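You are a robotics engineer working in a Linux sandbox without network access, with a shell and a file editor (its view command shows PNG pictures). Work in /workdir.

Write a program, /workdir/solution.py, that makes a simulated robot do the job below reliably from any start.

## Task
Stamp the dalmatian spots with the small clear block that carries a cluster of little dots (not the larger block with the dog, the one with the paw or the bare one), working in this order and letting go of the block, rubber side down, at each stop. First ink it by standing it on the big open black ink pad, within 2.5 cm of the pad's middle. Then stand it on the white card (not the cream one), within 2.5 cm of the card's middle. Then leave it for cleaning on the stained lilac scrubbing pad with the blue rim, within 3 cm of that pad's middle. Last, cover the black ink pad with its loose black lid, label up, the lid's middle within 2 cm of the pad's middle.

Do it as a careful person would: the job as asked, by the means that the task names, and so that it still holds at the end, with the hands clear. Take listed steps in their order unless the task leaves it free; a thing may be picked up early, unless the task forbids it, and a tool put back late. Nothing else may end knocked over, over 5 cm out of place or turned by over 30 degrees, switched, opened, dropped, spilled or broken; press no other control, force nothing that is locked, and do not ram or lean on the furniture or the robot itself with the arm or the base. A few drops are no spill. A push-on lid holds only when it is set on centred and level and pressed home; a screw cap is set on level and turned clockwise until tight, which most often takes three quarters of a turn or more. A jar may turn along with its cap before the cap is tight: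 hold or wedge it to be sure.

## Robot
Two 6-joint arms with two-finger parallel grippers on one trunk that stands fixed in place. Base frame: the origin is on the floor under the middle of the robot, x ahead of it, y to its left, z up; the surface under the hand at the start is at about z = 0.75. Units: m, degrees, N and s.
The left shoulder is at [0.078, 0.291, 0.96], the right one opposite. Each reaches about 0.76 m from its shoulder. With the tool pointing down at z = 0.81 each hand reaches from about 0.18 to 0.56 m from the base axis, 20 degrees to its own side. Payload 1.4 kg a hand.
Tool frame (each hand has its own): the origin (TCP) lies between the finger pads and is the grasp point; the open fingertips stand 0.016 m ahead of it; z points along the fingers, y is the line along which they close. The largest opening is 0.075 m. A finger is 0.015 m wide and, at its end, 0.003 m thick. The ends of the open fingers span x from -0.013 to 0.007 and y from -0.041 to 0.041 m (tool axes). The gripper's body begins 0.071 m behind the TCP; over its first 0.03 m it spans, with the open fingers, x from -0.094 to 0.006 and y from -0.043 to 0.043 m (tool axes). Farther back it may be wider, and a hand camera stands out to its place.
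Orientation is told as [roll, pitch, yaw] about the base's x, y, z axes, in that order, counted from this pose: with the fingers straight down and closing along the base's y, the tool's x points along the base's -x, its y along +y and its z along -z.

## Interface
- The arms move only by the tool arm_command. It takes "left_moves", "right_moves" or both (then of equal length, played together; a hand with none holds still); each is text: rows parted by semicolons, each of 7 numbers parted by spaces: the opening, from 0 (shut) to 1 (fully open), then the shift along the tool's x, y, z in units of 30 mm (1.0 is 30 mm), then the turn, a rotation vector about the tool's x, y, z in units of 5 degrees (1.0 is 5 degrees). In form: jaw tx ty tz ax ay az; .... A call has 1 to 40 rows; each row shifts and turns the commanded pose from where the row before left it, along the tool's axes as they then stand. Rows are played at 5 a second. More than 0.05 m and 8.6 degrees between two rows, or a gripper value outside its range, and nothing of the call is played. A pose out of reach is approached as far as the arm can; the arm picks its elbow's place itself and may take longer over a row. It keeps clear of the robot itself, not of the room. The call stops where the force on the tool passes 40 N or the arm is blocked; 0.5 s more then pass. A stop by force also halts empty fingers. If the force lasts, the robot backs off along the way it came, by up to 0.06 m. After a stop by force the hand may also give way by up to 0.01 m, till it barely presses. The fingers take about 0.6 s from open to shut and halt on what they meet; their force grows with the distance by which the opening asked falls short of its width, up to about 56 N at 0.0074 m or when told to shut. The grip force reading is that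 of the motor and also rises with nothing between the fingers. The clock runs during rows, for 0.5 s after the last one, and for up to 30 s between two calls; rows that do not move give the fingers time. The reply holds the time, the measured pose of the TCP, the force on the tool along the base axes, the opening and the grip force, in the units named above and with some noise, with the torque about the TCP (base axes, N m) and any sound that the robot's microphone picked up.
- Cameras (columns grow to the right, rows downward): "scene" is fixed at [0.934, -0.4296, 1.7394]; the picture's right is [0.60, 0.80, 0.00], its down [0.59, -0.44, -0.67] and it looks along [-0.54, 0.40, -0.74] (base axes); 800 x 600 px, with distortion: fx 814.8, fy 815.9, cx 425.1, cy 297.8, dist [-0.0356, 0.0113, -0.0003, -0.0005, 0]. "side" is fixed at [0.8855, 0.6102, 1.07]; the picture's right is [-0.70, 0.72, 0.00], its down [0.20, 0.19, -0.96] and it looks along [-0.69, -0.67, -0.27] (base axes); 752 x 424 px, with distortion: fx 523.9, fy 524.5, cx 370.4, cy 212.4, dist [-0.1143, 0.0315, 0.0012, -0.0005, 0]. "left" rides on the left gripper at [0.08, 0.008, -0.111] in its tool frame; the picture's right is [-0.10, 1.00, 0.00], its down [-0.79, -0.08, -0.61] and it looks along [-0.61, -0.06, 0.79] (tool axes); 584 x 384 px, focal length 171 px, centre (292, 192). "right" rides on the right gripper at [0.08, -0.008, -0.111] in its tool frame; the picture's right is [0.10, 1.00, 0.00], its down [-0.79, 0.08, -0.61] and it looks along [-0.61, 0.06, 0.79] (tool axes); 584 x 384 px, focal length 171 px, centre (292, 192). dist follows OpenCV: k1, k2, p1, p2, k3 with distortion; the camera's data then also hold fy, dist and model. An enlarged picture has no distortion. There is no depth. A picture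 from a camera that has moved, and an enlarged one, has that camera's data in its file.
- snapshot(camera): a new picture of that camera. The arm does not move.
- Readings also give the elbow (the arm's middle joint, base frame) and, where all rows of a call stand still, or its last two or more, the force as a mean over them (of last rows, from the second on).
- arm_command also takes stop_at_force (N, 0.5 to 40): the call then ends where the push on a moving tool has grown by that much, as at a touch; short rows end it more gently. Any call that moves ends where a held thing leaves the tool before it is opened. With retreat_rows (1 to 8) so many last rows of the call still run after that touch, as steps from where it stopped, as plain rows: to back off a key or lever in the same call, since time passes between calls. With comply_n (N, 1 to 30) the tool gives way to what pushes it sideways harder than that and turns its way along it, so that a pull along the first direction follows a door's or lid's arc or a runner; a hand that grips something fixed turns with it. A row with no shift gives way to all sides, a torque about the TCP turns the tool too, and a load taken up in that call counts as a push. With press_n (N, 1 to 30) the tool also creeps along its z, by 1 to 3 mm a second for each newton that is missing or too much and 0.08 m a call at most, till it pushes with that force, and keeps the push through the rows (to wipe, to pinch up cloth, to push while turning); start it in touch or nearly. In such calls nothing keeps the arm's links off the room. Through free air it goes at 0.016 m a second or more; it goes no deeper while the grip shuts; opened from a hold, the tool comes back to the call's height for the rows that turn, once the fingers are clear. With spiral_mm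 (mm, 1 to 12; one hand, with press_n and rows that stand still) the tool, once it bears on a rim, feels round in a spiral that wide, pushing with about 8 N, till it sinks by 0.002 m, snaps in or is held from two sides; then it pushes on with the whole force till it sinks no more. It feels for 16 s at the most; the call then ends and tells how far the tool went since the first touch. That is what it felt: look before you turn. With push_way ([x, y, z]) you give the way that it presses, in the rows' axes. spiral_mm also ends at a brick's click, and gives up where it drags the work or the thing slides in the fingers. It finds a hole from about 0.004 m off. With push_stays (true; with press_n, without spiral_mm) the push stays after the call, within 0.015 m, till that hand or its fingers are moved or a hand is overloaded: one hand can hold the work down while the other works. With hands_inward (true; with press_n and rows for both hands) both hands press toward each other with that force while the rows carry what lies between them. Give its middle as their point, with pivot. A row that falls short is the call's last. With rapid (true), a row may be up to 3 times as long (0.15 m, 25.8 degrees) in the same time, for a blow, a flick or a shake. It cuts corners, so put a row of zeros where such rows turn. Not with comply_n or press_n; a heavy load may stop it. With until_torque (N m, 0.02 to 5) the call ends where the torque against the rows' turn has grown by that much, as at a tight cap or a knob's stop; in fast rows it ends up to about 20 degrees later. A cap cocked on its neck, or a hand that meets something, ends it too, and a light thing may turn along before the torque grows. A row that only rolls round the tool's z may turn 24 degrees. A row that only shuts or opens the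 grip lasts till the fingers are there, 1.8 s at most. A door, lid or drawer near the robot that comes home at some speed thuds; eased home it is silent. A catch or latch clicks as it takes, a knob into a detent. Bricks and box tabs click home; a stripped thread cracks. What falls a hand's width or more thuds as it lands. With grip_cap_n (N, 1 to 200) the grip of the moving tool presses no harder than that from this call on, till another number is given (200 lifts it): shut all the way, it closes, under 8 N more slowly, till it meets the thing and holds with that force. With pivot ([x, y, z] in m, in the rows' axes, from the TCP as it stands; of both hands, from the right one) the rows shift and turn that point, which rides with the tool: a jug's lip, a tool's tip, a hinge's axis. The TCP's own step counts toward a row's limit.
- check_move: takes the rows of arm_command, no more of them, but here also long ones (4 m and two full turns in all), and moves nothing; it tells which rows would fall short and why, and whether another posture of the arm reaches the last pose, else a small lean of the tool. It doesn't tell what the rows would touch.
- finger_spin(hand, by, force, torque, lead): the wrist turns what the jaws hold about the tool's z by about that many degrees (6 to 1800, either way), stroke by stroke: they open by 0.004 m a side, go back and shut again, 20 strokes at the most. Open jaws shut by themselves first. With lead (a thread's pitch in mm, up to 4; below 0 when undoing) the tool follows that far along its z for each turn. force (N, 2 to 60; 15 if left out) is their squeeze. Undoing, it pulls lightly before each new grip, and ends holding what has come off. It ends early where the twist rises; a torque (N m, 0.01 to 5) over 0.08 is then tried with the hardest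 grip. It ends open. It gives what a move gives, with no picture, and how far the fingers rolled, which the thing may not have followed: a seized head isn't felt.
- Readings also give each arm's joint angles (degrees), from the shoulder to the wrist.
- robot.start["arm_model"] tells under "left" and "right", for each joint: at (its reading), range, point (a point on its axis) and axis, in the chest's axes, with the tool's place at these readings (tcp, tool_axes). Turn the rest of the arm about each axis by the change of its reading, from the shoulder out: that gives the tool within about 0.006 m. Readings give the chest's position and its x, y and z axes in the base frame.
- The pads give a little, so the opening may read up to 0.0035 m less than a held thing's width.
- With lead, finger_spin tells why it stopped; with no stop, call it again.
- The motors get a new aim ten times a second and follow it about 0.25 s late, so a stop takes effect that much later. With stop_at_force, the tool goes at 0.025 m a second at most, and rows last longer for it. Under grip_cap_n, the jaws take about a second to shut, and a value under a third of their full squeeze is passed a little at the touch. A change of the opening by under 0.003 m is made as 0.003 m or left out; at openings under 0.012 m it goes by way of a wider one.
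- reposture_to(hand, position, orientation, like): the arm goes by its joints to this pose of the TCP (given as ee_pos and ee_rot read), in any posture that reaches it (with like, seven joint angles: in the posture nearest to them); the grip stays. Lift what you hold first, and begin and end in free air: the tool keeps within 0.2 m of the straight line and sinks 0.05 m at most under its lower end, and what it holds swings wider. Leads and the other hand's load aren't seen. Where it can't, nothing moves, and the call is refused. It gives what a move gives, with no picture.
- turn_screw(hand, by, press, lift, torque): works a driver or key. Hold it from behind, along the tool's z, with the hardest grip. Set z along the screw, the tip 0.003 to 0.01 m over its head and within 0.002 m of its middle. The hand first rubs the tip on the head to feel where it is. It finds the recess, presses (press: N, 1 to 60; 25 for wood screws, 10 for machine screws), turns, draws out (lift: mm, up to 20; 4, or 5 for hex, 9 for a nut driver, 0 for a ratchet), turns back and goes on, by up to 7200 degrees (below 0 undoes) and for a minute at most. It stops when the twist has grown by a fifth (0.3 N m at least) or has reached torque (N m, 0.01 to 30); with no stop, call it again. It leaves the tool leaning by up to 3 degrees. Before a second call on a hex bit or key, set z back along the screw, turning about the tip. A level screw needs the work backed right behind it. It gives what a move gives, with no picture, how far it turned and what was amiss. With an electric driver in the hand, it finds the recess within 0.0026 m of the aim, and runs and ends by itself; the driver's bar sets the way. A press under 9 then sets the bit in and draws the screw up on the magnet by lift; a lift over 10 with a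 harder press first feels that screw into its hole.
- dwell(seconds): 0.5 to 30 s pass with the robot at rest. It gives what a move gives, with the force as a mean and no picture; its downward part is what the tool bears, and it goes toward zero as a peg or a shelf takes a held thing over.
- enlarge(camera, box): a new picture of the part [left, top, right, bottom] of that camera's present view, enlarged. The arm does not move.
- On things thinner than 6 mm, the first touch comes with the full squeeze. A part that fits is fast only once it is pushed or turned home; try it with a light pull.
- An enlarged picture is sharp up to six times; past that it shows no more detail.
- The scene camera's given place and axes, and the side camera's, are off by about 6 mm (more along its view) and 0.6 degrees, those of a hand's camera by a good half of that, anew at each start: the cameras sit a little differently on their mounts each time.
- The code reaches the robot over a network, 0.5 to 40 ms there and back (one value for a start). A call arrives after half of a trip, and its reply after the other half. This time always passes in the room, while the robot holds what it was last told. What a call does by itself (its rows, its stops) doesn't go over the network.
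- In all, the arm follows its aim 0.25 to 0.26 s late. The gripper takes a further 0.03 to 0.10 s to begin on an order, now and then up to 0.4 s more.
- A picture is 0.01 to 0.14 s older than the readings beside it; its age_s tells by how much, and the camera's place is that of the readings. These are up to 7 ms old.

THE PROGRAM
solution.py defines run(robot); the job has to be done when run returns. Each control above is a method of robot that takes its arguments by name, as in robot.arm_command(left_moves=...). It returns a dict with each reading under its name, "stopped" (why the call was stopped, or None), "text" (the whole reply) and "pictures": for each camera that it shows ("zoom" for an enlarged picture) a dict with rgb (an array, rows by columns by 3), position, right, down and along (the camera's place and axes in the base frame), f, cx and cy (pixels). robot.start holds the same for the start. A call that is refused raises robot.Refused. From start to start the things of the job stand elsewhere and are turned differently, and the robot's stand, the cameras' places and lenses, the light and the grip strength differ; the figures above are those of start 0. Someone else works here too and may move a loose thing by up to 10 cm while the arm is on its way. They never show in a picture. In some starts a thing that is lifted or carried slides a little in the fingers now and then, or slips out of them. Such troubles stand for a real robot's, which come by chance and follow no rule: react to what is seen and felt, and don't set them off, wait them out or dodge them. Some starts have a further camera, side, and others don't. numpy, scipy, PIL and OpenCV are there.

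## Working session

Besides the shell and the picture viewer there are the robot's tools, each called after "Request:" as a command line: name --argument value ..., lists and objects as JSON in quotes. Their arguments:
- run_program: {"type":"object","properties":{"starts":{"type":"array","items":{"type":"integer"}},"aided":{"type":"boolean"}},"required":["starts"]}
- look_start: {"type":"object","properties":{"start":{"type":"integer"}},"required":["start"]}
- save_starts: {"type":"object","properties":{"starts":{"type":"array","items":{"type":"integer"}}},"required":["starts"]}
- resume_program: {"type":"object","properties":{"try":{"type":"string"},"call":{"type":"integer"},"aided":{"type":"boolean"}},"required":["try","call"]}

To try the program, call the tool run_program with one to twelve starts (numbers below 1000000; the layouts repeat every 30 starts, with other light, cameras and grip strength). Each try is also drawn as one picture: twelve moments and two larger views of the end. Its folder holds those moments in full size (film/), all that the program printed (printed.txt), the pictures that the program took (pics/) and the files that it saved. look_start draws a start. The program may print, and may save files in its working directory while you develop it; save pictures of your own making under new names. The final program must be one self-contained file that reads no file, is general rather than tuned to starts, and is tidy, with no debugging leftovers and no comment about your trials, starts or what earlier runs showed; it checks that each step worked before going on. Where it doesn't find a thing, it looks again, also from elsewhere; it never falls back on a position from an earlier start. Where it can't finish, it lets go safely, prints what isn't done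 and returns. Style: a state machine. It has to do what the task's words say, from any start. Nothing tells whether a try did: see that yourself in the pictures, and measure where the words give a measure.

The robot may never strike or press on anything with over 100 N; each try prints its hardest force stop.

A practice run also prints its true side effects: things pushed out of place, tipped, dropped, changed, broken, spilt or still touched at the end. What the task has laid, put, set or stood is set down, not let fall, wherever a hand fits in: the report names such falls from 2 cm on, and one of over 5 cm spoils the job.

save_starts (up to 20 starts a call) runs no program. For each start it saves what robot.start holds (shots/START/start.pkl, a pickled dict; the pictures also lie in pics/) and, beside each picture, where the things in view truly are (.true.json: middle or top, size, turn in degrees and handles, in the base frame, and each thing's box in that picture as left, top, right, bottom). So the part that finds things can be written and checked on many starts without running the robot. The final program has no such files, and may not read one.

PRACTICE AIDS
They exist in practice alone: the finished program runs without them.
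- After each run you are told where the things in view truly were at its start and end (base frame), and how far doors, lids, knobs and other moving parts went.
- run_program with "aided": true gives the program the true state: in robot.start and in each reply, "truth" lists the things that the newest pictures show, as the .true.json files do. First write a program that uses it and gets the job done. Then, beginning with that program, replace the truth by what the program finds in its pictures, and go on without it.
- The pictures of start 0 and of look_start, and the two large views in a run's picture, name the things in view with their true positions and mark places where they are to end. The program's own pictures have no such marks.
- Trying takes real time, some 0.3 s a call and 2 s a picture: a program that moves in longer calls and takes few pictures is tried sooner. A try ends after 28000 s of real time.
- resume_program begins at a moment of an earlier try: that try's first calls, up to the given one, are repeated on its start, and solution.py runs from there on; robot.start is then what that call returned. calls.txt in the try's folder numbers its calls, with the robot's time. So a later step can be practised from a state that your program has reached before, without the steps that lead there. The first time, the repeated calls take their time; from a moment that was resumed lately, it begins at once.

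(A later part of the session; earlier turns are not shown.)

```bash
cd /workdir && cat src/b_see.py
```

```text
# ---------------------------------------------------------------- seeing

class Camera:
    """A lens at a place; the columns of axes are right, down and along."""

    def __init__(self, picture, place, axes):
        self.place, self.axes = place, axes
        self.focal = np.array([picture["f"], picture.get("fy") or picture["f"]])
        self.centre = np.array([picture["cx"], picture["cy"]]) - 0.5
        self.dist = picture.get("dist")

    def depth(self, points):
        return (points - self.place) @ self.axes[:, 2]

    def scale(self, point):
        """Pixels to the metre at that point."""
        return self.focal[0] / max(self.depth(point), 0.02)

    def project(self, points):
        local = (points - self.place) @ self.axes
        slope = local[..., :2] / np.maximum(local[..., 2:], 0.005)
        if self.dist is not None:
            k1, k2, p1, p2, k3 = self.dist
            x, y = slope[..., :1], slope[..., 1:]
            r2 = np.minimum(x * x + y * y, 1.5)
            slope = slope * (1 + r2 * (k1 + r2 * (k2 + r2 * k3))) + np.concatenate(
                [2 * p1 * x * y + p2 * (r2 + 2 * x * x), p1 * (r2 + 2 * y * y) + 2 * p2 * x * y], axis=-1)
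        return slope * self.focal + self.centre

    def through_block(self, points, top):
        """Where on the block's top face the camera sees points that lie under the acrylic."""
        away = points[..., :2] - self.place[:2]
        far = np.linalg.norm(away, axis=-1) + 1e-9
        inside = 0.0
        for _ in range(3):
            sine = (far - inside) / np.hypot(far - inside, self.place[2] - top) / ACRYLIC_INDEX
            inside = (top - points[..., 2]) * sine / np.sqrt(1 - sine**2)
        seen = points[..., :2] - away * (inside / far)[..., None]
        return np.concatenate([seen, np.full(far.shape + (1,), top)], axis=-1)


def picture_axes(picture):
    u, _, v = np.linalg.svd(np.c_[picture["right"], picture["down"], picture["along"]])
    return u @ v


def sample(image, pixels):
    """The image's values at these pixels; zero outside it."""
    grid = np.clip(pixels, -9, 9999).astype(np.float32)
    if grid.ndim == 3:
        return cv2.remap(image, grid, None, cv2.INTER_LINEAR)
    return cv2.remap(image, grid[None], None, cv2.INTER_LINEAR)[0]


def level_grid(centre, span, cell, level):
    """Points of a level square; columns run along x and rows along y."""
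    steps = cell * np.arange(-round(span / cell), round(span / cell) + 1)
    x, y = np.meshgrid(centre[0] + steps, centre[1] + steps)
    return np.dstack([x, y, np.full(x.shape, level)])


def steepest_rise(image, pixels, normals, reach):
    """The place of the steepest rise within reach of each pixel along its normal, and its size."""
    steps = np.arange(-reach - 1, reach + 1.1, 0.5)
    profile = sample(image, pixels[:, None] + steps[:, None] * normals[:, None])
    rise = profile[:, 4:] - profile[:, :-4]
    best = rise.argmax(axis=1)
    inner = np.clip(best, 1, rise.shape[1] - 2)
    before, peak, after = (rise[np.arange(len(rise)), inner + k] for k in (-1, 0, 1))
    between = np.clip((after - before) / (2 * (2 * peak - before - after) + 1e-9), -1, 1)
    offset = steps[0] + 1 + 0.5 * (inner + between)
    return pixels + offset[:, None] * normals, np.where(best == inner, peak, 0)


def fit_mount(arm, pictures):
    """How the hand's camera sits on the tool (shift, turn), from the edges of the open fingers."""
    grey = [picture["rgb"].mean(axis=2) for picture in pictures]
    image = cv2.GaussianBlur(np.max([g / np.percentile(g, 70) for g in grey], axis=0).astype(np.float32), (0, 0), 1)
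    place, axes = arm.to_tool(pictures[-1])
    share = (np.arange(6)[:, None, None] + 0.5) / 6
    way = np.diff(FINGER_EDGE, axis=0)
    points = (FINGER_EDGE[:-1] + share * way).reshape(-1, 3)
    ways = np.tile(way, (len(share), 1))
    points, ways = np.vstack([points, points * [1, -1, 1]]), np.vstack([ways, ways * [-1, 1, -1]])

    def pixels(mount, at):
        return Camera(pictures[-1], place + mount[:3], turn(mount[3:]) @ axes).project(at)

    prior = np.diag(1 / np.array([0.003] * 3 + [0.003] * 3) ** 2)
    mount = np.zeros(6)
    for reach in (24, 18, 12, 8, 5, 4, 4):
        now = pixels(mount, points)
        along = pixels(mount, points + 0.01 * ways) - now
        normals = along[:, ::-1] * [1, -1] / np.linalg.norm(along, axis=1, keepdims=True)
        found, rise = steepest_rise(image, now, normals, reach)
        miss = dot(now - found, normals)
        slopes = np.stack([dot(pixels(mount + step, points) - now, normals) / 1e-5 for step in 1e-5 * np.eye(6)], 1)
        weighted = slopes.T * ((rise > 0.04) / (1 + (4 * miss / reach) ** 2))
        mount = np.linalg.solve(prior + weighted @ slopes, weighted @ (slopes @ mount - miss))
    return mount


class View:
    """One picture, with its camera as the filter sees it and a mask of what the robot hides."""

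    def __init__(self, name, picture, world, arms):
        self.name, self.picture, self.world = name, picture, world
        self.rgb = np.asarray(picture["rgb"], np.float32)
        self.place, self.axes = np.array(picture["position"], float), picture_axes(picture)
        self.arm = arms.get(name)
        if self.arm:
            place, axes = self.arm.to_tool(picture)
            self.place, self.axes = place + self.arm.mount[:3], turn(self.arm.mount[3:]) @ axes
            self.joints = self.arm.joints
        self.clear = np.zeros(self.rgb.shape[:2], np.float32)
        self.clear[2:-2, 2:-2] = 1
        for arm in arms.values():
            self.hide_arm(arm)

    def camera(self, state=None):
        state = self.world.state if state is None else state
        if self.arm:
            place, axes = self.world.true_tool(self.name, self.joints, state)
            return Camera(self.picture, place + axes @ self.place, axes @ self.axes)
        error = state[self.world.slot[self.name]]
        return Camera(self.picture, self.place + error[:3], turn(error[3:]) @ self.axes)

    def hide(self, pixels, margin):
        hull = cv2.convexHull(np.clip(pixels, -9999, 9999).round().astype(np.int32))
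        cv2.fillConvexPoly(self.clear, hull, 0)
        cv2.polylines(self.clear, [hull], True, 0, int(np.clip(2 * margin, 1, 200)))

    def hide_solid(self, points, margin):
        camera = self.camera()
        if camera.depth(points).min() > 0.005:
            self.hide(camera.project(points), margin * camera.scale(points.mean(axis=0)))

    def hide_arm(self, arm):
        place, axes = self.world.true_tool(arm.side, arm.joints)
        own = arm is self.arm
        solids = list(finger_points(arm.gap))
        if own:
            camera = self.camera()
            self.hide(PALM_IN_VIEW * camera.focal + camera.centre, 1)
        else:
            solids += [PALM, np.vstack([CAMERA_BOX, -WRIST_TO_TCP])]
            points = links_at(arm.side, arm.joints)[0][:-1] + [place + axes @ PALM.mean(axis=0)]
            for link in zip(points, points[1:]):
                self.hide_solid(np.array(link), 0.05)
        for solid in solids:
            self.hide_solid(place + solid @ axes.T, 0.0015 if own else 0.008)
        if arm.load is not None:
            self.hide_solid(place + arm.load @ axes.T, 0.005)

    def shows(self, pixels):
        return sample(self.clear, pixels) > 0.99

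    def edge_image(self, name):
        """An image that rises by about 1 across the thing's outline, going outward."""
        grey = self.rgb.mean(axis=2)
        if name == "card":
            image = -6 * np.log(grey + 25)
        elif name == "scrub":
            image = 5 * (self.rgb[..., 0] - self.rgb[..., 2]) / (grey + 20)
        else:
            image = grey / 90
        return cv2.GaussianBlur(image, (0, 0), 0.8)


class OutlineFinder:
    """Finds the ink pad, the lid, the scrubbing pad or the card in a view by outline and colour."""

    CELL, DIRECTIONS = 0.002, 16
    Edges = namedtuple("Edges", "points normals found strong share")

    def __init__(self, view, name):
        self.view, self.name, self.world, self.shape = view, name, view.world, SHAPES[name]
        self.image = view.edge_image(name)

    def responses(self, grid):
        """For each direction a map of where an edge faces that way, and one of what is in sight."""
        camera = self.view.camera()
        layers = []
        for height in (0.0, self.shape.rim):
            pixels = camera.project(grid + height * UP)
            flat = cv2.GaussianBlur(sample(self.image, pixels), (0, 0), 0.8)
            slope = np.dstack([cv2.Sobel(flat, cv2.CV_32F, 1, 0), cv2.Sobel(flat, cv2.CV_32F, 0, 1)]) / 2.5
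            layers.append((slope, cv2.erode(np.float32(self.view.shows(pixels)), np.ones((3, 3)))))
        maps = []
        for normal in heading(np.arange(self.DIRECTIONS) * 2 * np.pi / self.DIRECTIONS):
            far_side = (grid - camera.place) @ normal > 0
            slope = np.where(far_side[..., None], layers[1][0], layers[0][0])
            seen = np.where(far_side, layers[1][1], layers[0][1])
            rise = slope @ np.float32(normal[:2])
            edge = np.clip(rise / 0.4, 0, 1) * (rise > 0.9 * np.linalg.norm(slope, axis=2)) * seen
            edge = cv2.GaussianBlur(cv2.dilate(edge, np.ones((5, 5))), (0, 0), 1) * seen
            maps.append(np.dstack([edge, seen])[::2, ::2])
        return maps

    def candidates(self, centre, span):
        """The poses round the centre at which the outline matches best."""
        border = int(np.hypot(*self.shape.half) / (2 * self.CELL)) + 1
        grid = level_grid(centre, span + 2 * self.CELL * border, self.CELL, TABLE)
        maps = self.responses(grid)
        places = grid[::2, ::2][border:-border, border:-border]
        size = len(places)
        ring = np.vstack([self.shape.foot, self.shape.foot[:1]])
        length = np.r_[0, np.cumsum(np.linalg.norm(np.diff(ring, axis=0), axis=1))]
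        stops = np.linspace(0, length[-1], 41)
        ring = np.stack([np.interp(stops, length, ring[:, k]) for k in range(3)], axis=1)
        yaws = np.radians(np.arange(0, 180, 7.5))
        scores = []
        for yaw in yaws:
            points = placed(ring, (0, 0, yaw), 0)[:, :2]
            way = np.diff(points, axis=0)
            facing = np.round(np.arctan2(-way[:, 0], way[:, 1]) / (2 * np.pi) * self.DIRECTIONS).astype(int)
            cells = np.round((points[1:] + points[:-1]) / (4 * self.CELL)).astype(int) + border
            total = sum(maps[k][row:row + size, col:col + size] for k, (col, row) in zip(facing, cells))
            scores.append(total[..., 0] / (total[..., 1] + 8))
        best = np.max(scores, axis=0)
        rows, cols = np.nonzero((best == ndimage.maximum_filter(best, 7)) & (best > 0.38))
        for k in np.argsort(-best[rows, cols])[:6]:
            row, col = rows[k], cols[k]
            yield np.r_[places[row, col, :2], yaws[np.argmax([score[row, col] for score in scores])]]

    def colours_match(self, state, pose):
        """Whether the top face has this thing's colours, measured against the desk round it."""
        camera, level = self.view.camera(state), self.world.level(self.name, pose)

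        def colours(points):
            pixels = camera.project(placed(points, pose, level))
            return sample(self.view.rgb, pixels)[self.view.shows(pixels)] + 5

        def patch(half_length, ys):
            return colours(np.array([(x, y, self.shape.height) for y in ys
                                     for x in np.linspace(-half_length, half_length, 9)]))

        desk = colours(self.shape.foot * np.r_[1 + 0.016 / self.shape.half, 1])
        top = patch(0.7 * self.shape.half[0], np.linspace(-0.6, 0.6, 7) * self.shape.half[1])
        if len(desk) < 4 or len(top) < 10:
            return False
        desk = np.percentile(desk, 60, axis=0)
        top = top / desk
        bright = top.mean(axis=1)
        red, green, blue = np.median(top, axis=0) / np.median(bright)
        if self.name == "pad":
            return np.mean(bright < 0.55) > 0.88
        if self.name == "scrub":
            return blue - green > 0.08 and red > green - 0.02
        if self.name == "card":
            return np.mean(bright > 1.0) > 0.75 and abs(blue - red) < 0.12
        rim = colours(self.shape.foot * np.r_[1 - 0.004 / self.shape.half, 1] + self.shape.rim * UP) / desk
        strips = [patch(0.033, [y, 2 * y]) / desk for y in (-0.01, 0.01)]
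        return (len(rim) > 5 and np.mean(rim.mean(axis=1) < 0.55) > 0.6
                and any(len(strip) > 5 and np.mean(strip.mean(axis=1) > 0.6) > 0.6 for strip in strips))

    def edges(self, state, level, reach):
        """Edges near the outline as it would look in that state."""
        camera, pose = self.view.camera(state), state[self.world.slot[self.name]]
        solid = placed(self.shape.points, pose, level)
        if camera.depth(solid).min() < 0.02:
            return None
        corners = camera.project(solid)
        hull = cv2.convexHull(np.float32(corners), returnPoints=False)[:, 0]
        hull = np.r_[hull, hull[0]]
        way = np.diff(corners[hull], axis=0)
        length = np.r_[0, np.cumsum(np.linalg.norm(way, axis=1))]
        stops = (np.arange(100) + 0.5) / 100 * length[-1]
        points = np.stack([np.interp(stops, length, self.shape.points[hull, k]) for k in range(3)], axis=1)
        way = way[np.searchsorted(length, stops) - 1]
        normals = way[:, ::-1] * [1, -1] / np.linalg.norm(way, axis=1, keepdims=True)
        pixels = camera.project(placed(points, pose, level))
        reach = np.ceil(max(reach * camera.scale(solid.mean(axis=0)), 2))
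        seen = np.all([self.view.shows(pixels + k * (reach + 1) * normals) for k in (-1, 0, 1)], axis=0)
        if seen.sum() < 20:
            return None
        found, rise = steepest_rise(self.image, pixels[seen], normals[seen], reach)
        return self.Edges(points[seen], normals[seen], found, rise > max(0.06, 0.25 * np.median(rise)), seen.mean())

    def refine(self, pose):
        """Fit the outline from a rough pose: the fit, the share in sight and the share that agrees."""
        world, names = self.world, (self.view.name, self.name)
        slot, level = world.slot[self.name], world.level(self.name, pose)
        scale = self.view.camera().scale(np.r_[pose[:2], level])

        def pixels(state, points):
            return self.view.camera(state).project(placed(points, state[slot], level))

        start = world.state.copy()
        start[slot] = pose
        marks = self.shape.foot[::5]
        rough = pixels(start, marks)
        fit = world.fit(lambda state: (pixels(state, marks) - rough).ravel() / (0.003 * scale), names, start)
        noise = 0.25 + 0.0004 * scale
        for reach in (0.007, 0.004, 0.002):
            edges = self.edges(fit.state, level, reach)
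            if edges is None or edges.strong.sum() < 12:
                return None, 0.0, 0.0

            def misses(state, edges=edges):
                return dot(pixels(state, edges.points) - edges.found, edges.normals)[edges.strong] / noise

            fit = world.fit(misses, names, fit.state, outlier=reach / 0.0015, weight=0.2)
        return fit, edges.share, np.sum(np.abs(misses(fit.state)) < 2) / len(edges.points)

    def confirm(self, pose):
        """Take the thing to be near this pose if the picture bears that out."""
        world, name = self.world, self.name
        pose = np.r_[pose[:2], world.pose(name)[2] + wrap(pose[2] - world.pose(name)[2], np.pi)]
        if name in world.known:
            fit, share, agree = self.refine(pose)
            if fit and fit.surprise < 22 and share > 0.28 and agree > 0.7:
                if self.colours_match(fit.state, fit.state[world.slot[name]]):
                    world.accept(fit)
                    return True
        before = world.state.copy(), world.cov.copy()
        world.put(name, pose, world.ANYWHERE)
        fit, share, agree = self.refine(pose)
        if fit and share > 0.55 and agree > 0.72 and self.colours_match(fit.state, fit.state[world.slot[name]]):
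            world.accept(fit)
            return True
        world.state, world.cov = before
        return False

    def find(self):
        """True if the thing is seen, False if it is gone from its place, None if the view can't tell."""
        world, name = self.world, self.name
        centre, span, verdict = np.mean(DESK, axis=1), np.ptp(DESK, axis=1).max() / 2, None
        if name in world.known:
            edges = self.edges(world.state, world.level(name), 0.004)
            if edges is None:
                return None
            if self.confirm(world.pose(name)):
                return True
            centre, span = world.pose(name), 0.14
            verdict = False if edges.share > 0.45 else None
        return any(on_desk(pose) and self.colours_match(world.state, pose) and self.confirm(pose)
                   for pose in self.candidates(centre, span)) or verdict


class DotFinder:
    """Finds the small block in a view by the pattern of its brownish rubber dots."""

    CELL = 0.0006
    CLUSTER = np.array([0.002, -0.0095, 0.0])

    def __init__(self, view):
        self.view, self.world = view, view.world

    def dot_pixels(self, camera, points, level):
        return camera.project(camera.through_block(points, level + SHAPES["block"].height))

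    def redness(self, grid, level):
        camera = self.view.camera()
        pixels = self.dot_pixels(camera, grid, level)
        blur = max(0.4 * self.CELL * camera.scale(grid.mean(axis=(0, 1))), 0.3)
        flat = np.log(sample(cv2.GaussianBlur(self.view.rgb, (0, 0), blur), pixels) + 30)
        red = np.clip(flat[..., 0] - flat[..., 1:].mean(axis=2), -0.3, 0.3)
        seen = np.float32(self.view.shows(pixels))
        around = cv2.GaussianBlur(red * seen, (0, 0), 5) / (cv2.GaussianBlur(seen, (0, 0), 5) + 1e-3)
        return cv2.GaussianBlur(np.clip(red - around, -0.06, 0.06) * seen, (0, 0), 0.7)

    def template(self, yaw, span):
        """The dots round their cluster's middle, filtered as the picture is."""
        grid = level_grid((0, 0), span, self.CELL, 0)[..., None, :2]
        centres = placed(DOTS * [1, 1, 0] - self.CLUSTER, (0, 0, yaw), 0)[:, :2]
        inside = (DOTS[:, 2] - np.linalg.norm(grid - centres, axis=-1)).max(axis=-1)
        dots = np.float32(np.clip(inside / self.CELL + 0.5, 0, 1))
        return cv2.GaussianBlur(dots - cv2.GaussianBlur(dots, (0, 0), 5), (0, 0), 0.8)

    def best_match(self, centre, span, level, yaws):
        """The best score and pose of the block whose dots lie within span of the centre."""
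        size = 0.016
        grid = level_grid(centre, span + size, self.CELL, level + 0.001)
        image = self.redness(grid, level)
        image += np.float32(np.random.default_rng(0).normal(0, 5e-4, image.shape))
        upright = self.template(0.0, 1.5 * size)
        middle, half = len(upright) // 2, round(size / self.CELL)
        best = (-1.0, None)
        for yaw in yaws:
            warp = cv2.getRotationMatrix2D((middle, middle), -np.degrees(yaw), 1.0)
            warp[:, 2] -= middle - half
            template = cv2.warpAffine(upright, warp, (2 * half + 1, 2 * half + 1))
            _, score, _, (col, row) = cv2.minMaxLoc(cv2.matchTemplate(image, template, cv2.TM_CCOEFF_NORMED))
            if score > best[0]:
                place = placed(-self.CLUSTER, np.r_[grid[row + half, col + half, :2], yaw], 0)
                best = (score, np.r_[place[:2], yaw])
        return best

    def find(self, centre, span):
        world, slot = self.world, self.world.slot["block"]
        level = world.level("block", centre)
        score, pose = self.best_match(centre, span, level, np.radians(np.arange(0, 360, 6)))
        if score < 0.35:
            return False
        cluster = placed(self.CLUSTER, pose, 0)
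        score, pose = self.best_match(cluster, 0.004, level, pose[2] + np.radians(np.arange(-6, 6.1, 1)))
        self.score = score
        if score < 0.55 or not on_desk(pose):
            return False
        marks = self.CLUSTER + 0.012 * heading(np.radians([0, 120, 240])) + 0.001 * UP
        camera = self.view.camera()
        found = self.dot_pixels(camera, placed(marks, pose, level), level)
        noise = 0.0007 * camera.scale(np.r_[pose[:2], level])
        level = world.level("block", pose)

        def misses(state):
            pixels = self.dot_pixels(self.view.camera(state), placed(marks, state[slot], level), level)
            return (pixels - found).ravel() / noise

        world.put("block", pose, world.ANYWHERE)
        world.accept(world.fit(misses, (self.view.name, "block"), world.state))
        return True


def on_desk(place):
    return all(low < value < high for value, (low, high) in zip(place, DESK))


class Eyes:
    """Takes pictures and brings what they show into the world."""

    FINGER_BOX = [202, 140, 382, 258]

    def __init__(self, robot, world, arms):
        self.robot, self.world, self.arms = robot, world, arms
        self.whole = dict(robot.start["pictures"])
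        self.fixed = [name for name in ("scene", "side") if name in self.whole]

    def view(self, camera, picture=None):
        self.whole[camera] = picture or self.robot.snapshot(camera=camera)["pictures"][camera]
        return View(camera, self.whole[camera], self.world, self.arms)

    def fingers(self, side):
        return self.robot.enlarge(camera=side, box=self.FINGER_BOX)["pictures"]["zoom"]

    def enlarged(self, view, centre, span):
        """An enlarged view of a square of the desk, or None where this camera can't see it."""
        camera = view.camera()
        square = level_grid(centre, span, span / 2, TABLE + 0.02).reshape(-1, 3)
        pixels = camera.project(square)
        sight = camera.place - square.mean(axis=0)
        if view.shows(pixels).mean() < 0.25 or sight[2] < 0.35 * np.linalg.norm(sight):
            return None
        size = np.array(view.clear.shape[::-1])
        pixels = np.clip(pixels, 0, size)
        half = size / 2 * np.clip((np.ptp(pixels, axis=0) / size).max(), 1 / 6, 1)
        middle = np.clip((pixels.min(axis=0) + pixels.max(axis=0)) / 2, half, size - half)
        box = [int(value) for value in np.r_[middle - half, middle + half]]
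        picture = self.robot.enlarge(camera=view.name, box=box)["pictures"]["zoom"]
        return View(view.name, picture, self.world, self.arms)

    def noted(self, name):
        self.world.known.add(name)
        self.world.ever_seen.add(name)

    def outlines(self, view):
        """Look for each outlined thing in this view; gives the finder's verdicts."""
        world, verdicts = self.world, {}
        skip = {arm.holds for arm in self.arms.values()}
        if "block" in world.known - skip:
            view.hide_solid(placed(SHAPES["block"].points, world.pose("block"), world.level("block")), 0.003)
        if "lid" in world.known - skip and world.level("lid") > TABLE:
            skip.add("pad")
        for name in sorted((name for name in OUTLINED if name not in skip), key=lambda name: name not in world.known):
            verdicts[name] = OutlineFinder(view, name).find()
            if verdicts[name]:
                self.noted(name)
        return verdicts

    def block(self, view, centre, span):
        close = self.enlarged(view, centre, span + 0.02)
        found = close is not None and DotFinder(close).find(centre, span)
        if found:
            self.noted("block")
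        return found

    def look(self, cameras, wanted=None):
        """Look through one camera after the other until the wanted thing is seen; forget it if it is gone."""
        gone = False
        for camera in cameras:
            view = self.view(camera)
            verdict = self.outlines(view).get(wanted)
            if verdict or wanted == "block" and self.block(view, self.world.pose("block"), 0.04):
                return True
            gone |= verdict is False
        if gone:
            self.world.known.discard(wanted)
        return False

    def sweep_for_block(self, cameras, near, tiles):
        """Go through enlarged pictures of the desk, from the likeliest place outward."""
        views = [self.view(camera) for camera in cameras]
        centres = [centre for centre in level_grid(near, 0.64, 0.16, TABLE).reshape(-1, 3) if on_desk(centre)]
        centres.sort(key=lambda centre: np.linalg.norm(centre[:2] - near[:2]))
        return any(self.block(view, centre, 0.095) for centre in centres[:tiles] for view in views)
```

```bash
cd /workdir && cat src/c_arm.py && cat src/d_job.py
```

```text
# ---------------------------------------------------------------- moving

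class Interrupted(Exception):
    """A move ended early: the hand met something or lost what it held."""


class Arm:
    """One arm: moves its tool to true stations and corrects for the joints' friction."""

    ROW_SHIFT, ROW_TURN, MOST_ROWS = 0.03, np.radians(5), 40

    def __init__(self, robot, side, world):
        self.robot, self.side, self.world = robot, side, world
        self.mount = np.zeros(6)
        self.holds, self.load = None, None
        self.jaw = 1.0
        self.read(robot.start)
        self.aim = self.place, self.axes
        self.lead = self.used_lead = np.zeros(3)

    def read(self, reply):
        self.place = np.array(reply[self.side + "_ee_pos"], float)
        upright = Rotation.from_euler("xyz", reply[self.side + "_ee_rot"], degrees=True).as_matrix()
        self.axes = upright @ np.diag([-1.0, 1.0, -1.0])
        self.joints = joints_for(self.side, self.place, self.axes)[0]
        self.gap = reply[self.side + "_opening"]

    def to_tool(self, picture):
        """Place and axes of this hand's camera in the tool's frame."""
        return self.axes.T @ (picture["position"] - self.place), self.axes.T @ picture_axes(picture)

    def station(self):
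        return station_of(*self.world.true_tool(self.side, self.joints))

    def body_room(self, stations, gap):
        """How far the hand stays from the robot's base plate and from the arm's own column."""
        axes = tool_axes(stations)
        hand = np.vstack([*finger_points(gap), PALM, CAMERA_BOX])
        points = stations[..., None, :3] + hand @ np.swapaxes(axes, -1, -2)
        plate = np.maximum(points[..., 0] - PLATE_FRONT, points[..., 2] - PLATE_TOP).min(axis=-1)
        camera = stations[..., :3] + axes @ CAMERA_PLACE - ARM_BASE[self.side]
        return np.minimum(plate, np.linalg.norm(camera[..., :2], axis=-1) - COLUMN_RADIUS)

    def path(self, start, end):
        """Stations on an arc round the arm's base, bent where needed to stay in reach and clear."""
        def polar(station):
            angle = bearing(self.side, station)
            radius = np.linalg.norm((station[:3] - ARM_BASE[self.side])[:2])
            return np.r_[radius, angle, station[2], wrap(station[3] - angle), station[4]]

        share = np.linspace(0, 1, 61)
        radius, angle, z, yaw, tilt = (polar(start) + share[:, None] * (polar(end) - polar(start))).T
        step = 0.002 * np.minimum(1, 10 * np.minimum(share, 1 - share))
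        for _ in range(30):
            stations = np.c_[(ARM_BASE[self.side] + radius[:, None] * heading(angle))[:, :2], z, yaw + angle, tilt]
            too_far = self.world.readings_for(self.side, stations)[1] < 0.002
            too_near = self.body_room(stations, self.jaw * FULL_GAP) < 0.002
            if not np.any(too_far | too_near):
                break
            radius = radius + step * (1.0 * too_near - too_far)
        return stations

    def rows_to(self, station, pace):
        """Rows that lead the commanded pose to the station, and the pose in which they leave it."""
        place, axes = self.aim
        start = station_of(*self.world.true_tool(self.side, joints_for(self.side, place - self.used_lead, axes)[0]))
        points, frames = links_at(self.side, self.world.readings_for(self.side, self.path(start, station))[0])
        share = np.linspace(0, 1, len(frames))[:, None]
        places = points[-1] + (1 - share) * (place - points[-1][0]) + share * self.lead
        frames = frames @ turn((1 - share) * turn_between(frames[0], axes))
        effort = np.r_[0, np.cumsum(np.maximum(
            np.linalg.norm(np.diff(places, axis=0), axis=1) / pace,
            np.linalg.norm(turn_between(frames[:-1], frames[1:]), axis=1) / np.radians(6)))]
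        count = int(effort[-1]) + 1
        marks = np.r_[np.arange(count) + 0.5, count] * effort[-1] / count
        rows = []
        for k in np.minimum(np.searchsorted(effort, marks), len(effort) - 1)[:-1].tolist() + [-1]:
            rows.append(np.r_[axes.T @ (places[k] - place) / self.ROW_SHIFT, turn_between(axes, frames[k]) / self.ROW_TURN])
            place, axes = places[k], frames[k]
        return rows, (place, axes)

    def play(self, rows, **options):
        for first in range(0, len(rows), self.MOST_ROWS):
            text = "; ".join(" ".join(f"{value:.5f}" for value in (self.jaw, *row))
                             for row in rows[first:first + self.MOST_ROWS])
            place, axes = self.place, self.axes
            reply = self.robot.arm_command(**{self.side + "_moves": text}, **options)
            self.read(reply)
            self.world.arm_moved(self.side, np.linalg.norm(self.place - place) / 0.25
                                 + np.linalg.norm(turn_between(axes, self.axes)) / 1.5)
            if reply["stopped"]:
                self.aim = self.place, self.axes
                self.lead = self.used_lead = np.zeros(3)
                raise Interrupted(f"{self.side} hand: {reply['stopped']}")

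    def move(self, station, pace=0.02, **options):
        rows, self.aim = self.rows_to(station, pace)
        self.used_lead = self.lead
        self.play(rows + [np.zeros(6)], **options)

    def travel(self, station, pace=0.03):
        self.lead = np.zeros(3)
        self.move(station, pace)

    def settle(self, station, level=0.0015, upright=0.002, tries=6, most_lead=0.02):
        """Go to the station, then lead the command by what the tool falls short until it is there."""
        self.move(station, 0.012)
        start = self.lead
        for _ in range(tries):
            short = station[:3] - self.station()[:3]
            if np.linalg.norm(short[:2]) < level and abs(short[2]) < upright:
                break
            self.lead = np.clip(start + np.clip(self.lead + 0.8 * short - start, -most_lead, most_lead), -0.025, 0.025)
            self.move(station, 0.012)
        return station[:3] - self.station()[:3]

    def set_gap(self, gap, **options):
        self.jaw = float(np.clip(gap / FULL_GAP, 0, 1))
        self.play([np.zeros(6)] * 5, **options)


# ---------------------------------------------------------------- planning

Step = namedtuple("Step", "thing goal within words")
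STEPS = (Step("block", "pad", 0.025, "inking the block on the black pad"),
         Step("block", "card", 0.025, "stamping the white card"),
         Step("block", "scrub", 0.03, "leaving the block on the scrubbing pad"),
         Step("lid", "pad", 0.02, "covering the ink pad"))
Grip = namedtuple("Grip", "tip_height open_gap least most force")
GRIPS = {"block": Grip(0.005, 0.067, 0.035, 0.052, 30), "lid": Grip(0.0025, FULL_GAP, 0.058, 0.069, 20)}
HOVER, CARRY = 0.055, 0.04
# A way to move a thing: the hand, its tilt, its yaw against the thing's own, and at the goal
# the thing's offset from the middle and the hand's yaw against the goal's own.
Transfer = namedtuple("Transfer", "side tilt grip_yaw offset goal_yaw")


def raised(station, by):
    return station + np.array([0, 0, by, 0, 0])


def grip_station(thing, place, level, yaw, tilt):
    """The station of a hand that holds the thing by its middle; the arguments broadcast."""
    ahead = 0.002 * np.cos(tilt) + 0.01 * np.sin(tilt)
    return np.stack(np.broadcast_arrays(
        place[..., 0] - ahead * np.cos(yaw), place[..., 1] - ahead * np.sin(yaw),
        level + GRIPS[thing].tip_height + tip_depth(tilt), yaw, tilt), axis=-1)


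def goal_level(step):
    return TABLE + (LID_SEAT if step.thing == "lid" else SHAPES[step.goal].height)


class Planner:
    """Chooses hand, tilt and yaws so that this step and the later ones are well within reach."""

    TILTS = np.radians([-20, -10, 0, 10, 15, 20, 25, 30, 35, 40, 45])
    YAWS = {"block": np.radians(np.arange(0, 360, 7.5)), "lid": np.radians([0, 180])}
    GRIP_YAWS = {"block": np.radians([0, 90, 180, 270]), "lid": np.radians([0, 180])}
    OFFSETS = {"block": np.vstack([[0, 0], 0.012 * heading(np.radians(np.arange(0, 360, 45)))[:, :2]]),
               "lid": np.zeros((1, 2))}

    def __init__(self, world, arms):
        self.world, self.arms = world, arms

    def thing_room(self, stations, gap, ignore):
        """How far the fingers and the camera stay from the other things."""
        hand = np.vstack([finger[2:7] for finger in finger_points(gap)] + [CAMERA_BOX])
        points = stations[..., None, :3] + hand @ np.swapaxes(tool_axes(stations), -1, -2)
        room = np.full(stations.shape[:-1], 1.0)
        for name in self.world.known - {"card", *ignore}:
            top = self.world.level(name) + SHAPES[name].height
            beside = SHAPES[name].distance(self.world.pose(name), points)
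            room = np.minimum(room, np.maximum(beside, points[..., 2] - top).min(axis=-1))
        return room

    def strain(self, side, stations, gap, ignore):
        """A cost that grows as a station nears any limit, and is infinite beyond one."""
        margins = [(self.arms[side].body_room(stations, gap) - 0.004) / 0.008,
                   (self.thing_room(stations, gap, ignore) - 0.001) / 0.005]
        for height in (0, HOVER):
            joints, spare = self.world.readings_for(side, raised(stations, height))
            room = np.minimum(joints - JOINT_LOW, JOINT_HIGH - joints).min(axis=-1)
            margins += [(spare - 0.003) / 0.015, (room - np.radians(2)) / np.radians(8)]
        margins = np.array(margins)
        cost = np.where(margins > 0, np.exp(-np.abs(margins)), np.inf).sum(axis=0)
        return cost + 1.5 * (stations[..., 4] / self.TILTS[-1]) ** 2

    def site_costs(self, thing, pose, level, offsets, yaws, tilts, ignore):
        """Strain by hand, offset, yaw and tilt for holding the thing at that pose."""
        stations = grip_station(thing, (pose[:2] + offsets)[:, None, None], level, (pose[2] + yaws)[:, None], tilts)
        return np.array([self.strain(side, stations, GRIPS[thing].open_gap, ignore) for side in SIDES])

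    def pick_costs(self, thing, pose):
        level = self.world.level(thing, pose)
        under = [name for name in OUTLINED if SHAPES[name].distance(self.world.pose(name), pose) < 0]
        return self.site_costs(thing, pose, level, np.zeros((1, 2)), self.GRIP_YAWS[thing], self.TILTS,
                               [thing, *under])[:, 0]

    def goal_costs(self, index):
        """Strain at this step's goal, and the same with the best way on from there added."""
        step = STEPS[index]
        offsets, yaws = self.OFFSETS[step.thing], self.YAWS[step.thing]
        here = self.site_costs(step.thing, self.world.pose(step.goal), goal_level(step), offsets, yaws, self.TILTS,
                               [step.thing, step.goal])
        total = here + 70 * np.linalg.norm(offsets, axis=1)[:, None, None]
        if index + 1 < len(STEPS) and STEPS[index + 1].thing == step.thing:
            onward = here + self.goal_costs(index + 1).min(axis=(1, 2), keepdims=True)
            by_quarter = onward.min(axis=(0, 3)).reshape(len(offsets), 4, -1).min(axis=1)
            total = total + np.minimum(np.tile(by_quarter, 4), 50)[:, :, None]
        return total

    def transfer(self, index, under_way=None):
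        """The best transfer for this step, or None; one under way keeps its grip."""
        step, world = STEPS[index], self.world
        goal = self.goal_costs(index)
        grip_yaws, yaws = self.GRIP_YAWS[step.thing], self.YAWS[step.thing]
        if under_way:
            pick = np.full((len(SIDES), len(grip_yaws), len(self.TILTS)), np.inf)
            pick[SIDES.index(under_way.side), grip_yaws == under_way.grip_yaw, self.TILTS == under_way.tilt] = 0
        else:
            pick = self.pick_costs(step.thing, world.pose(step.thing))
        for k, side in enumerate(SIDES):
            start = wrap(world.pose(step.thing)[2] + grip_yaws - bearing(side, world.pose(step.thing)))
            end = wrap(world.pose(step.goal)[2] + yaws - bearing(side, world.pose(step.goal)))
            pick[k] += 0.05 * np.abs(start)[:, None]
            goal[k] += 0.05 * np.abs(end)[:, None]
        total = pick[:, :, None, None, :] + goal[:, None]
        side, grip, offset, yaw, tilt = np.unravel_index(total.argmin(), total.shape)
        if np.isinf(total.min()):
            return None
        return Transfer(SIDES[side], self.TILTS[tilt], grip_yaws[grip], self.OFFSETS[step.thing][offset], yaws[yaw])


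# ---------------------------------------------------------------- the job

class Job:
    """The state machine: each state is a method that returns the next one."""

    PARKED = {"left": np.array([0.3, 0.35, 0.97, np.radians(-25), np.radians(20)]),
              "right": np.array([0.3, -0.35, 0.97, np.radians(25), np.radians(20)])}
    MOST_TRIES = 8

    def __init__(self, robot):
        self.robot = robot
        self.world = World()
        self.arms = {side: Arm(robot, side, self.world) for side in SIDES}
        self.eyes = Eyes(robot, self.world, self.arms)
        self.planner = Planner(self.world, self.arms)
        self.index = 0
        self.tries = Counter()
        self.transfer = None
        self.planned = {}

    def run(self):
        state = self.survey
        while state:
            try:
                state = state()
            except (Interrupted, self.robot.Refused) as trouble:
                print(trouble)
                state = self.recover

    @property
    def step(self):
        return STEPS[self.index]

    @property
    def arm(self):
        return self.arms[self.transfer.side]

    def cameras(self):
        """All cameras, the working hand's first."""
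        side = self.transfer.side
        return [side, *self.eyes.fixed[:1], *(other for other in SIDES if other != side), *self.eyes.fixed[1:]]

    def pick_station(self):
        thing, pose = self.step.thing, self.world.pose(self.step.thing)
        return grip_station(thing, pose, self.world.level(thing), pose[2] + self.transfer.grip_yaw, self.transfer.tilt)

    def goal_station(self):
        pose = self.world.pose(self.step.goal)
        return grip_station(self.step.thing, pose[:2] + self.transfer.offset, goal_level(self.step),
                            pose[2] + self.transfer.goal_yaw, self.transfer.tilt)

    def has_moved(self, name):
        change = self.world.pose(name) - self.planned[name]
        return name not in self.world.known or np.linalg.norm(change[:2]) > 0.012 or abs(wrap(change[2])) > 0.15

    def rise(self, arm, height):
        station = arm.station()
        if station[2] < height - 0.005:
            arm.move(raised(station, height - station[2]))

    def park(self, arm):
        if np.linalg.norm(arm.station()[:3] - self.PARKED[arm.side][:3]) > 0.04:
            self.rise(arm, TABLE + 0.09)
            arm.travel(self.PARKED[arm.side], 0.04)

    def survey(self):
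        for camera in self.eyes.fixed:
            self.eyes.outlines(self.eyes.view(camera, self.robot.start["pictures"][camera]))
        for arm in self.arms.values():
            arm.set_gap(FULL_GAP)
            first = self.eyes.fingers(arm.side)
            arm.travel(self.PARKED[arm.side], 0.04)
            arm.mount = fit_mount(arm, [first, self.eyes.fingers(arm.side)])
        self.eyes.look([*self.eyes.fixed, *SIDES])
        return self.plan

    def search(self):
        world = self.world
        for arm in self.arms.values():
            self.park(arm)
        self.eyes.look([*self.eyes.fixed, *SIDES])
        if "block" not in world.known:
            near = world.pose("block") if "block" in world.ever_seen else (world.pose("pad") + world.pose("card")) / 2
            self.eyes.sweep_for_block([*self.eyes.fixed[:1], *SIDES], near, 9)
        return self.plan

    def plan(self):
        world = self.world
        self.tries[self.index] += 1
        if self.tries[self.index] > self.MOST_TRIES:
            return self.give_up
        if any(name not in world.known for step in STEPS[self.index:] for name in step[:2]):
            return self.search
        self.transfer = self.planner.transfer(self.index)
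        if self.transfer is None:
            return self.give_up
        self.planned = {name: world.pose(name) for name in SHAPES}
        return self.approach

    def approach(self):
        arm, thing = self.arm, self.step.thing
        for other in self.arms.values():
            if other is not arm:
                self.park(other)
        arm.jaw = GRIPS[thing].open_gap / FULL_GAP
        arm.travel(raised(self.pick_station(), HOVER))
        if not self.eyes.look(self.cameras(), thing):
            print("not seen", thing)
        return self.plan if self.has_moved(thing) or self.has_moved(self.step.goal) else self.grasp

    def grasp(self):
        arm, thing, grip = self.arm, self.step.thing, GRIPS[self.step.thing]
        just_above = SHAPES[thing].height + 0.005
        arm.settle(raised(self.pick_station(), just_above), 0.003, 0.004)
        self.eyes.look(self.cameras()[:1], thing)
        if self.has_moved(thing):
            self.rise(arm, self.pick_station()[2] + HOVER)
            return self.plan
        arm.settle(raised(self.pick_station(), just_above - 0.003), 0.0015, 0.004)
        arm.settle(self.pick_station(), 0.003, 0.0015, most_lead=0.012)
        arm.set_gap(0, grip_cap_n=grip.force)
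        if not grip.least < arm.gap < grip.most:
            print(f"The fingers closed to {arm.gap:.3f} m, which is not the {thing}")
            return self.recover
        place, axes = self.world.true_tool(arm.side, arm.joints)
        arm.holds = thing
        arm.load = (placed(SHAPES[thing].points, self.world.pose(thing), self.world.level(thing)) - place) @ axes
        self.grip_error = arm.station() - self.pick_station()
        arm.settle(raised(self.pick_station(), TABLE + CARRY - self.world.level(thing)), 0.01, 0.004, tries=2)
        return self.carry

    def carry(self):
        arm, step = self.arm, self.step
        arm.travel(raised(self.goal_station(), TABLE + CARRY - goal_level(step)), 0.02)
        if arm.gap < GRIPS[step.thing].least:
            return self.recover
        self.eyes.look(self.cameras(), step.goal)
        return self.aim_anew if self.has_moved(step.goal) else self.set_down

    def aim_anew(self):
        self.transfer = self.planner.transfer(self.index, self.transfer)
        self.planned[self.step.goal] = self.world.pose(self.step.goal)
        return self.carry

    def set_down(self):
        arm, step, world = self.arm, self.step, self.world
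        arm.settle(raised(self.goal_station(), 0.012), 0.003, 0.004)
        self.eyes.look(self.cameras()[:2], step.goal)
        if self.has_moved(step.goal):
            self.rise(arm, self.goal_station()[2] + TABLE + CARRY - goal_level(step))
            return self.aim_anew
        arm.settle(raised(self.goal_station(), 0.01), 0.002, 0.004)
        arm.settle(raised(self.goal_station(), self.grip_error[2] - 0.002), 0.004, 0.001, tries=3, most_lead=0.008)
        place, axes = world.true_tool(arm.side, arm.joints)
        middle = place + axes @ arm.load.mean(axis=0)
        world.put(step.thing, np.r_[middle[:2], arm.station()[3] - self.transfer.grip_yaw], [0.005, 0.005, 0.1])
        arm.holds = arm.load = None
        arm.set_gap(GRIPS[step.thing].open_gap)
        self.rise(arm, self.goal_station()[2] + HOVER)
        return self.verify

    def verify(self):
        step = self.step
        if not self.eyes.look(self.cameras(), step.thing):
            print("not seen", step.thing)
        print(step.words, self.world.apart(step.thing, step.goal))
        if self.world.apart(step.thing, step.goal) < step.within - 0.005:
            self.index += 1
        return self.plan if self.index < len(STEPS) else self.finish

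    def recover(self):
        return self.give_up

    def finish(self):
        for arm in self.arms.values():
            self.park(arm)

    def give_up(self):
        print("Not done:", "; ".join(step.words for step in STEPS[self.index:]))


def run(robot):
    Job(robot).run()
```

```bash
cd /workdir && cat dev/wrap.py dev/build.sh dev/views.py && ls runs dev
```

```text
# ======== dev logging only
import pickle as _pk, copy as _cp
np.set_printoptions(precision=4, suppress=True, linewidth=200)
_NM={'pad':'black ink pad','lid':'black ink pad lid','scrub':'stamp scrubbing pad','card':'white card scrap','block':'small acrylic block'}
class _Rob:
    def __init__(s,r):
        s._r=r;s.start=r.start;s.Refused=r.Refused;s.n=0;s.T={};s.last=r.start;s.note(r.start)
    def note(s,rep):
        for t in rep.get('truth') or []: s.T[t['name']]=t
    def __getattr__(s,k):
        f=getattr(s._r,k)
        def g(**kw):
            s.n+=1;rep=f(**kw);s.note(rep)
            if 'left_ee_pos' in rep: s.last=rep
            return rep
        return g
def _tp(t):
    if 'own_corners' in t:
        C=np.array(t['own_corners']);d=(C[1]-C[0])+(C[2]-C[3]);return np.r_[C.mean(0)[:2],np.arctan2(d[1],d[0])]
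    return np.r_[t['centre'][:2],np.radians(t['yaw'])]
_run=run
def run(robot):
    rob=_Rob(robot);LOG=open('dev.txt','w');views=[]
    def P(*a): print(f"[{rob.n:3d} {rob.last['t']:5.1f}]",*a,file=LOG,flush=True)
    job=Job(rob);w=job.world
    def errs():
        o=[]
        for k,n in _NM.items():
            if n in rob.T and k in w.known:
                e=w.pose(k)-_tp(rob.T[n]);o.append(f"{k} {e[0]*1e3:.1f} {e[1]*1e3:.1f} {np.degrees(wrap(e[2],np.pi)):.1f}")
            elif k in w.known: o.append(f"{k}@{w.pose(k)[0]:.3f},{w.pose(k)[1]:.3f},{np.degrees(w.pose(k)[2]):.0f}")
        return ' | '.join(o)
    def hook(cls,name,after):
        f=getattr(cls,name)
        f=getattr(f,'_f',f)
        def g(self,*a,**k):
            r=f(self,*a,**k);after(self,r,*a,**k);return r
        g._f=f;g.__name__=name;setattr(cls,name,g)
    for st in 'survey search plan approach grasp carry aim_anew set_down put_back draw_out verify recover finish give_up'.split():
        if hasattr(Job,st):
            def after(self,r,st=st):
                P('STATE',st,'->',getattr(r,'__name__',r),errs())
                if st in('plan','aim_anew') and r.__name__ in('approach','carry'):
                    t=self.transfer;P('   PLAN',self.index,t.side,'tilt',round(np.degrees(t.tilt)),'pick',self.pick_station(),'goal',self.goal_station(),t.offset)
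                if st in('set_down','grasp','verify','draw_out') and rob.T: P('   TRUTH',{k:(rob.T[n]['centre'],rob.T[n].get('yaw'),rob.T[n].get('tilt')) for k,n in _NM.items() if n in rob.T and k in('block','lid','pad')})
            hook(Job,st,after)
    def mv(self,r,station,*a,**k):
        e=self.station()-station
        P('   move',self.side,station[:3],np.degrees(station[3:]).round(0),'err',(e[:3]*1e3).round(1),np.degrees(wrap(e[3:])).round(1),'lead',(self.lead*1e3).round(1),'F',rob.last[self.side+'_force'],'gap',self.gap)
    hook(Arm,'move',mv)
    hook(Arm,'set_gap',lambda self,r,*a,**k:P('   gap',self.side,self.gap,rob.last[self.side+'_finger_force'],self.station()[:3],'F',rob.last[self.side+'_force']))
    init=getattr(View.__init__,'_f',View.__init__)
    def vinit(self,name,picture,world,arms):
        views.append(dict(n=rob.n,name=name,pic={k:v for k,v in picture.items() if k!='rgb'},png=cv2.imencode('.png',np.asarray(picture['rgb']))[1],world=_cp.deepcopy(world.__dict__),truth=dict(rob.T),step=job.index,
            arms={h:{k:_cp.deepcopy(v) for k,v in a.__dict__.items() if k not in('robot','world')} for h,a in arms.items()}))
        init(self,name,picture,world,arms);self.k=len(views)-1
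    vinit._f=init;View.__init__=vinit
    hook(Eyes,'outlines',lambda self,r,view:P('   view',view.k,view.name,r,errs()))
    hook(DotFinder,'find',lambda self,r,c,s:(views[self.view.k].update(dots=(np.array(c),s)),P('   dots',self.view.k,self.view.name,r,round(getattr(self,'score',0),2),errs())))
    try: job.run()
    finally:
        P('END',errs());P('mounts',{h:a.mount for h,a in job.arms.items()});P('arms',{h:w.state[w.slot[h]] for h in SIDES})
        _pk.dump(views,open('views.pkl','wb'))
#!/bin/sh
cd /workdir
cat src/a_geom.py src/b_see.py src/c_arm.py src/d_job.py > dev/sol.py
cp dev/sol.py solution.py
[ "$1" = dev ] && cat dev/wrap.py >> solution.py
exit 0
import sys,pickle; sys.path.insert(0,'/workdir/dev')
from fit1 import tpose,NM,save,montage,np,cv2
import sol as S
NM=dict(NM,block='small acrylic block')
def load_views(run): return pickle.load(open(f'/workdir/runs/{run}/views.pkl','rb'))
def rebuild(d):
    w=S.World();w.__dict__.update({k:(v.copy() if hasattr(v,'copy') else v) for k,v in d['world'].items()});arms={}
    for h,a in d['arms'].items():
        A=S.Arm.__new__(S.Arm);A.__dict__.update(a);A.world=w;arms[h]=A
    pic=dict(d['pic'],rgb=cv2.imdecode(d['png'],1))
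    return S.View(d['name'],pic,w,arms),w,arms
def draw(v,w,label='',mask=True,names=None):
    im=v.rgb.copy()
    if mask: im[v.clear<.5]=im[v.clear<.5]*.8+[0,0,45]
    im=im.astype(np.uint8)
    for k in (w.known if names is None else names):
        P=S.placed(S.SHAPES[k].points,w.pose(k),w.level(k))
        if v.camera().depth(P).min()>.02: cv2.polylines(im,[cv2.convexHull((v.camera().project(P)*16).astype(np.int32))],True,(255,0,0) if k in('lid','block') else (0,255,0),1,cv2.LINE_AA,4)
    cv2.putText(im,label,(5,20),0,.6,(255,255,0),2)
    return im
if __name__=='__main__':
    V=load_views(sys.argv[1]);ims=[];raw=sys.argv[2]=='raw'
    for k in map(int,sys.argv[3:]):
        v,w,_=rebuild(V[k]);im=draw(v,w,f"{k} {v.name}",not raw,[] if raw else None);ims.append(cv2.resize(im,(584,int(584*im.shape[0]/im.shape[1])),interpolation=cv2.INTER_AREA))
    save('m0.png',montage(ims,3))
dev:
build.sh
common.py
data.pkl
dotims.pkl
dots0.py
errs.pkl
exp1.py
exp2.py
fing.py
fing2.py
fing3.py
fit0.py
fit1.py
fit2.py
fit3.py
fit4.py
fit5.py
fit6.py
kin.py
lib0.py
mounts.pkl
sol.py
t_bias.py
t_dbg.py
t_plan.py
t_start.py
tri.py
views.py
wrap.py

runs:
003_start0
004_start0
005_start1
005_start10
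005_start12
005_start14
005_start19
005_start3
005_start6
005_start8
006_start13
007_start1
007_start6
```

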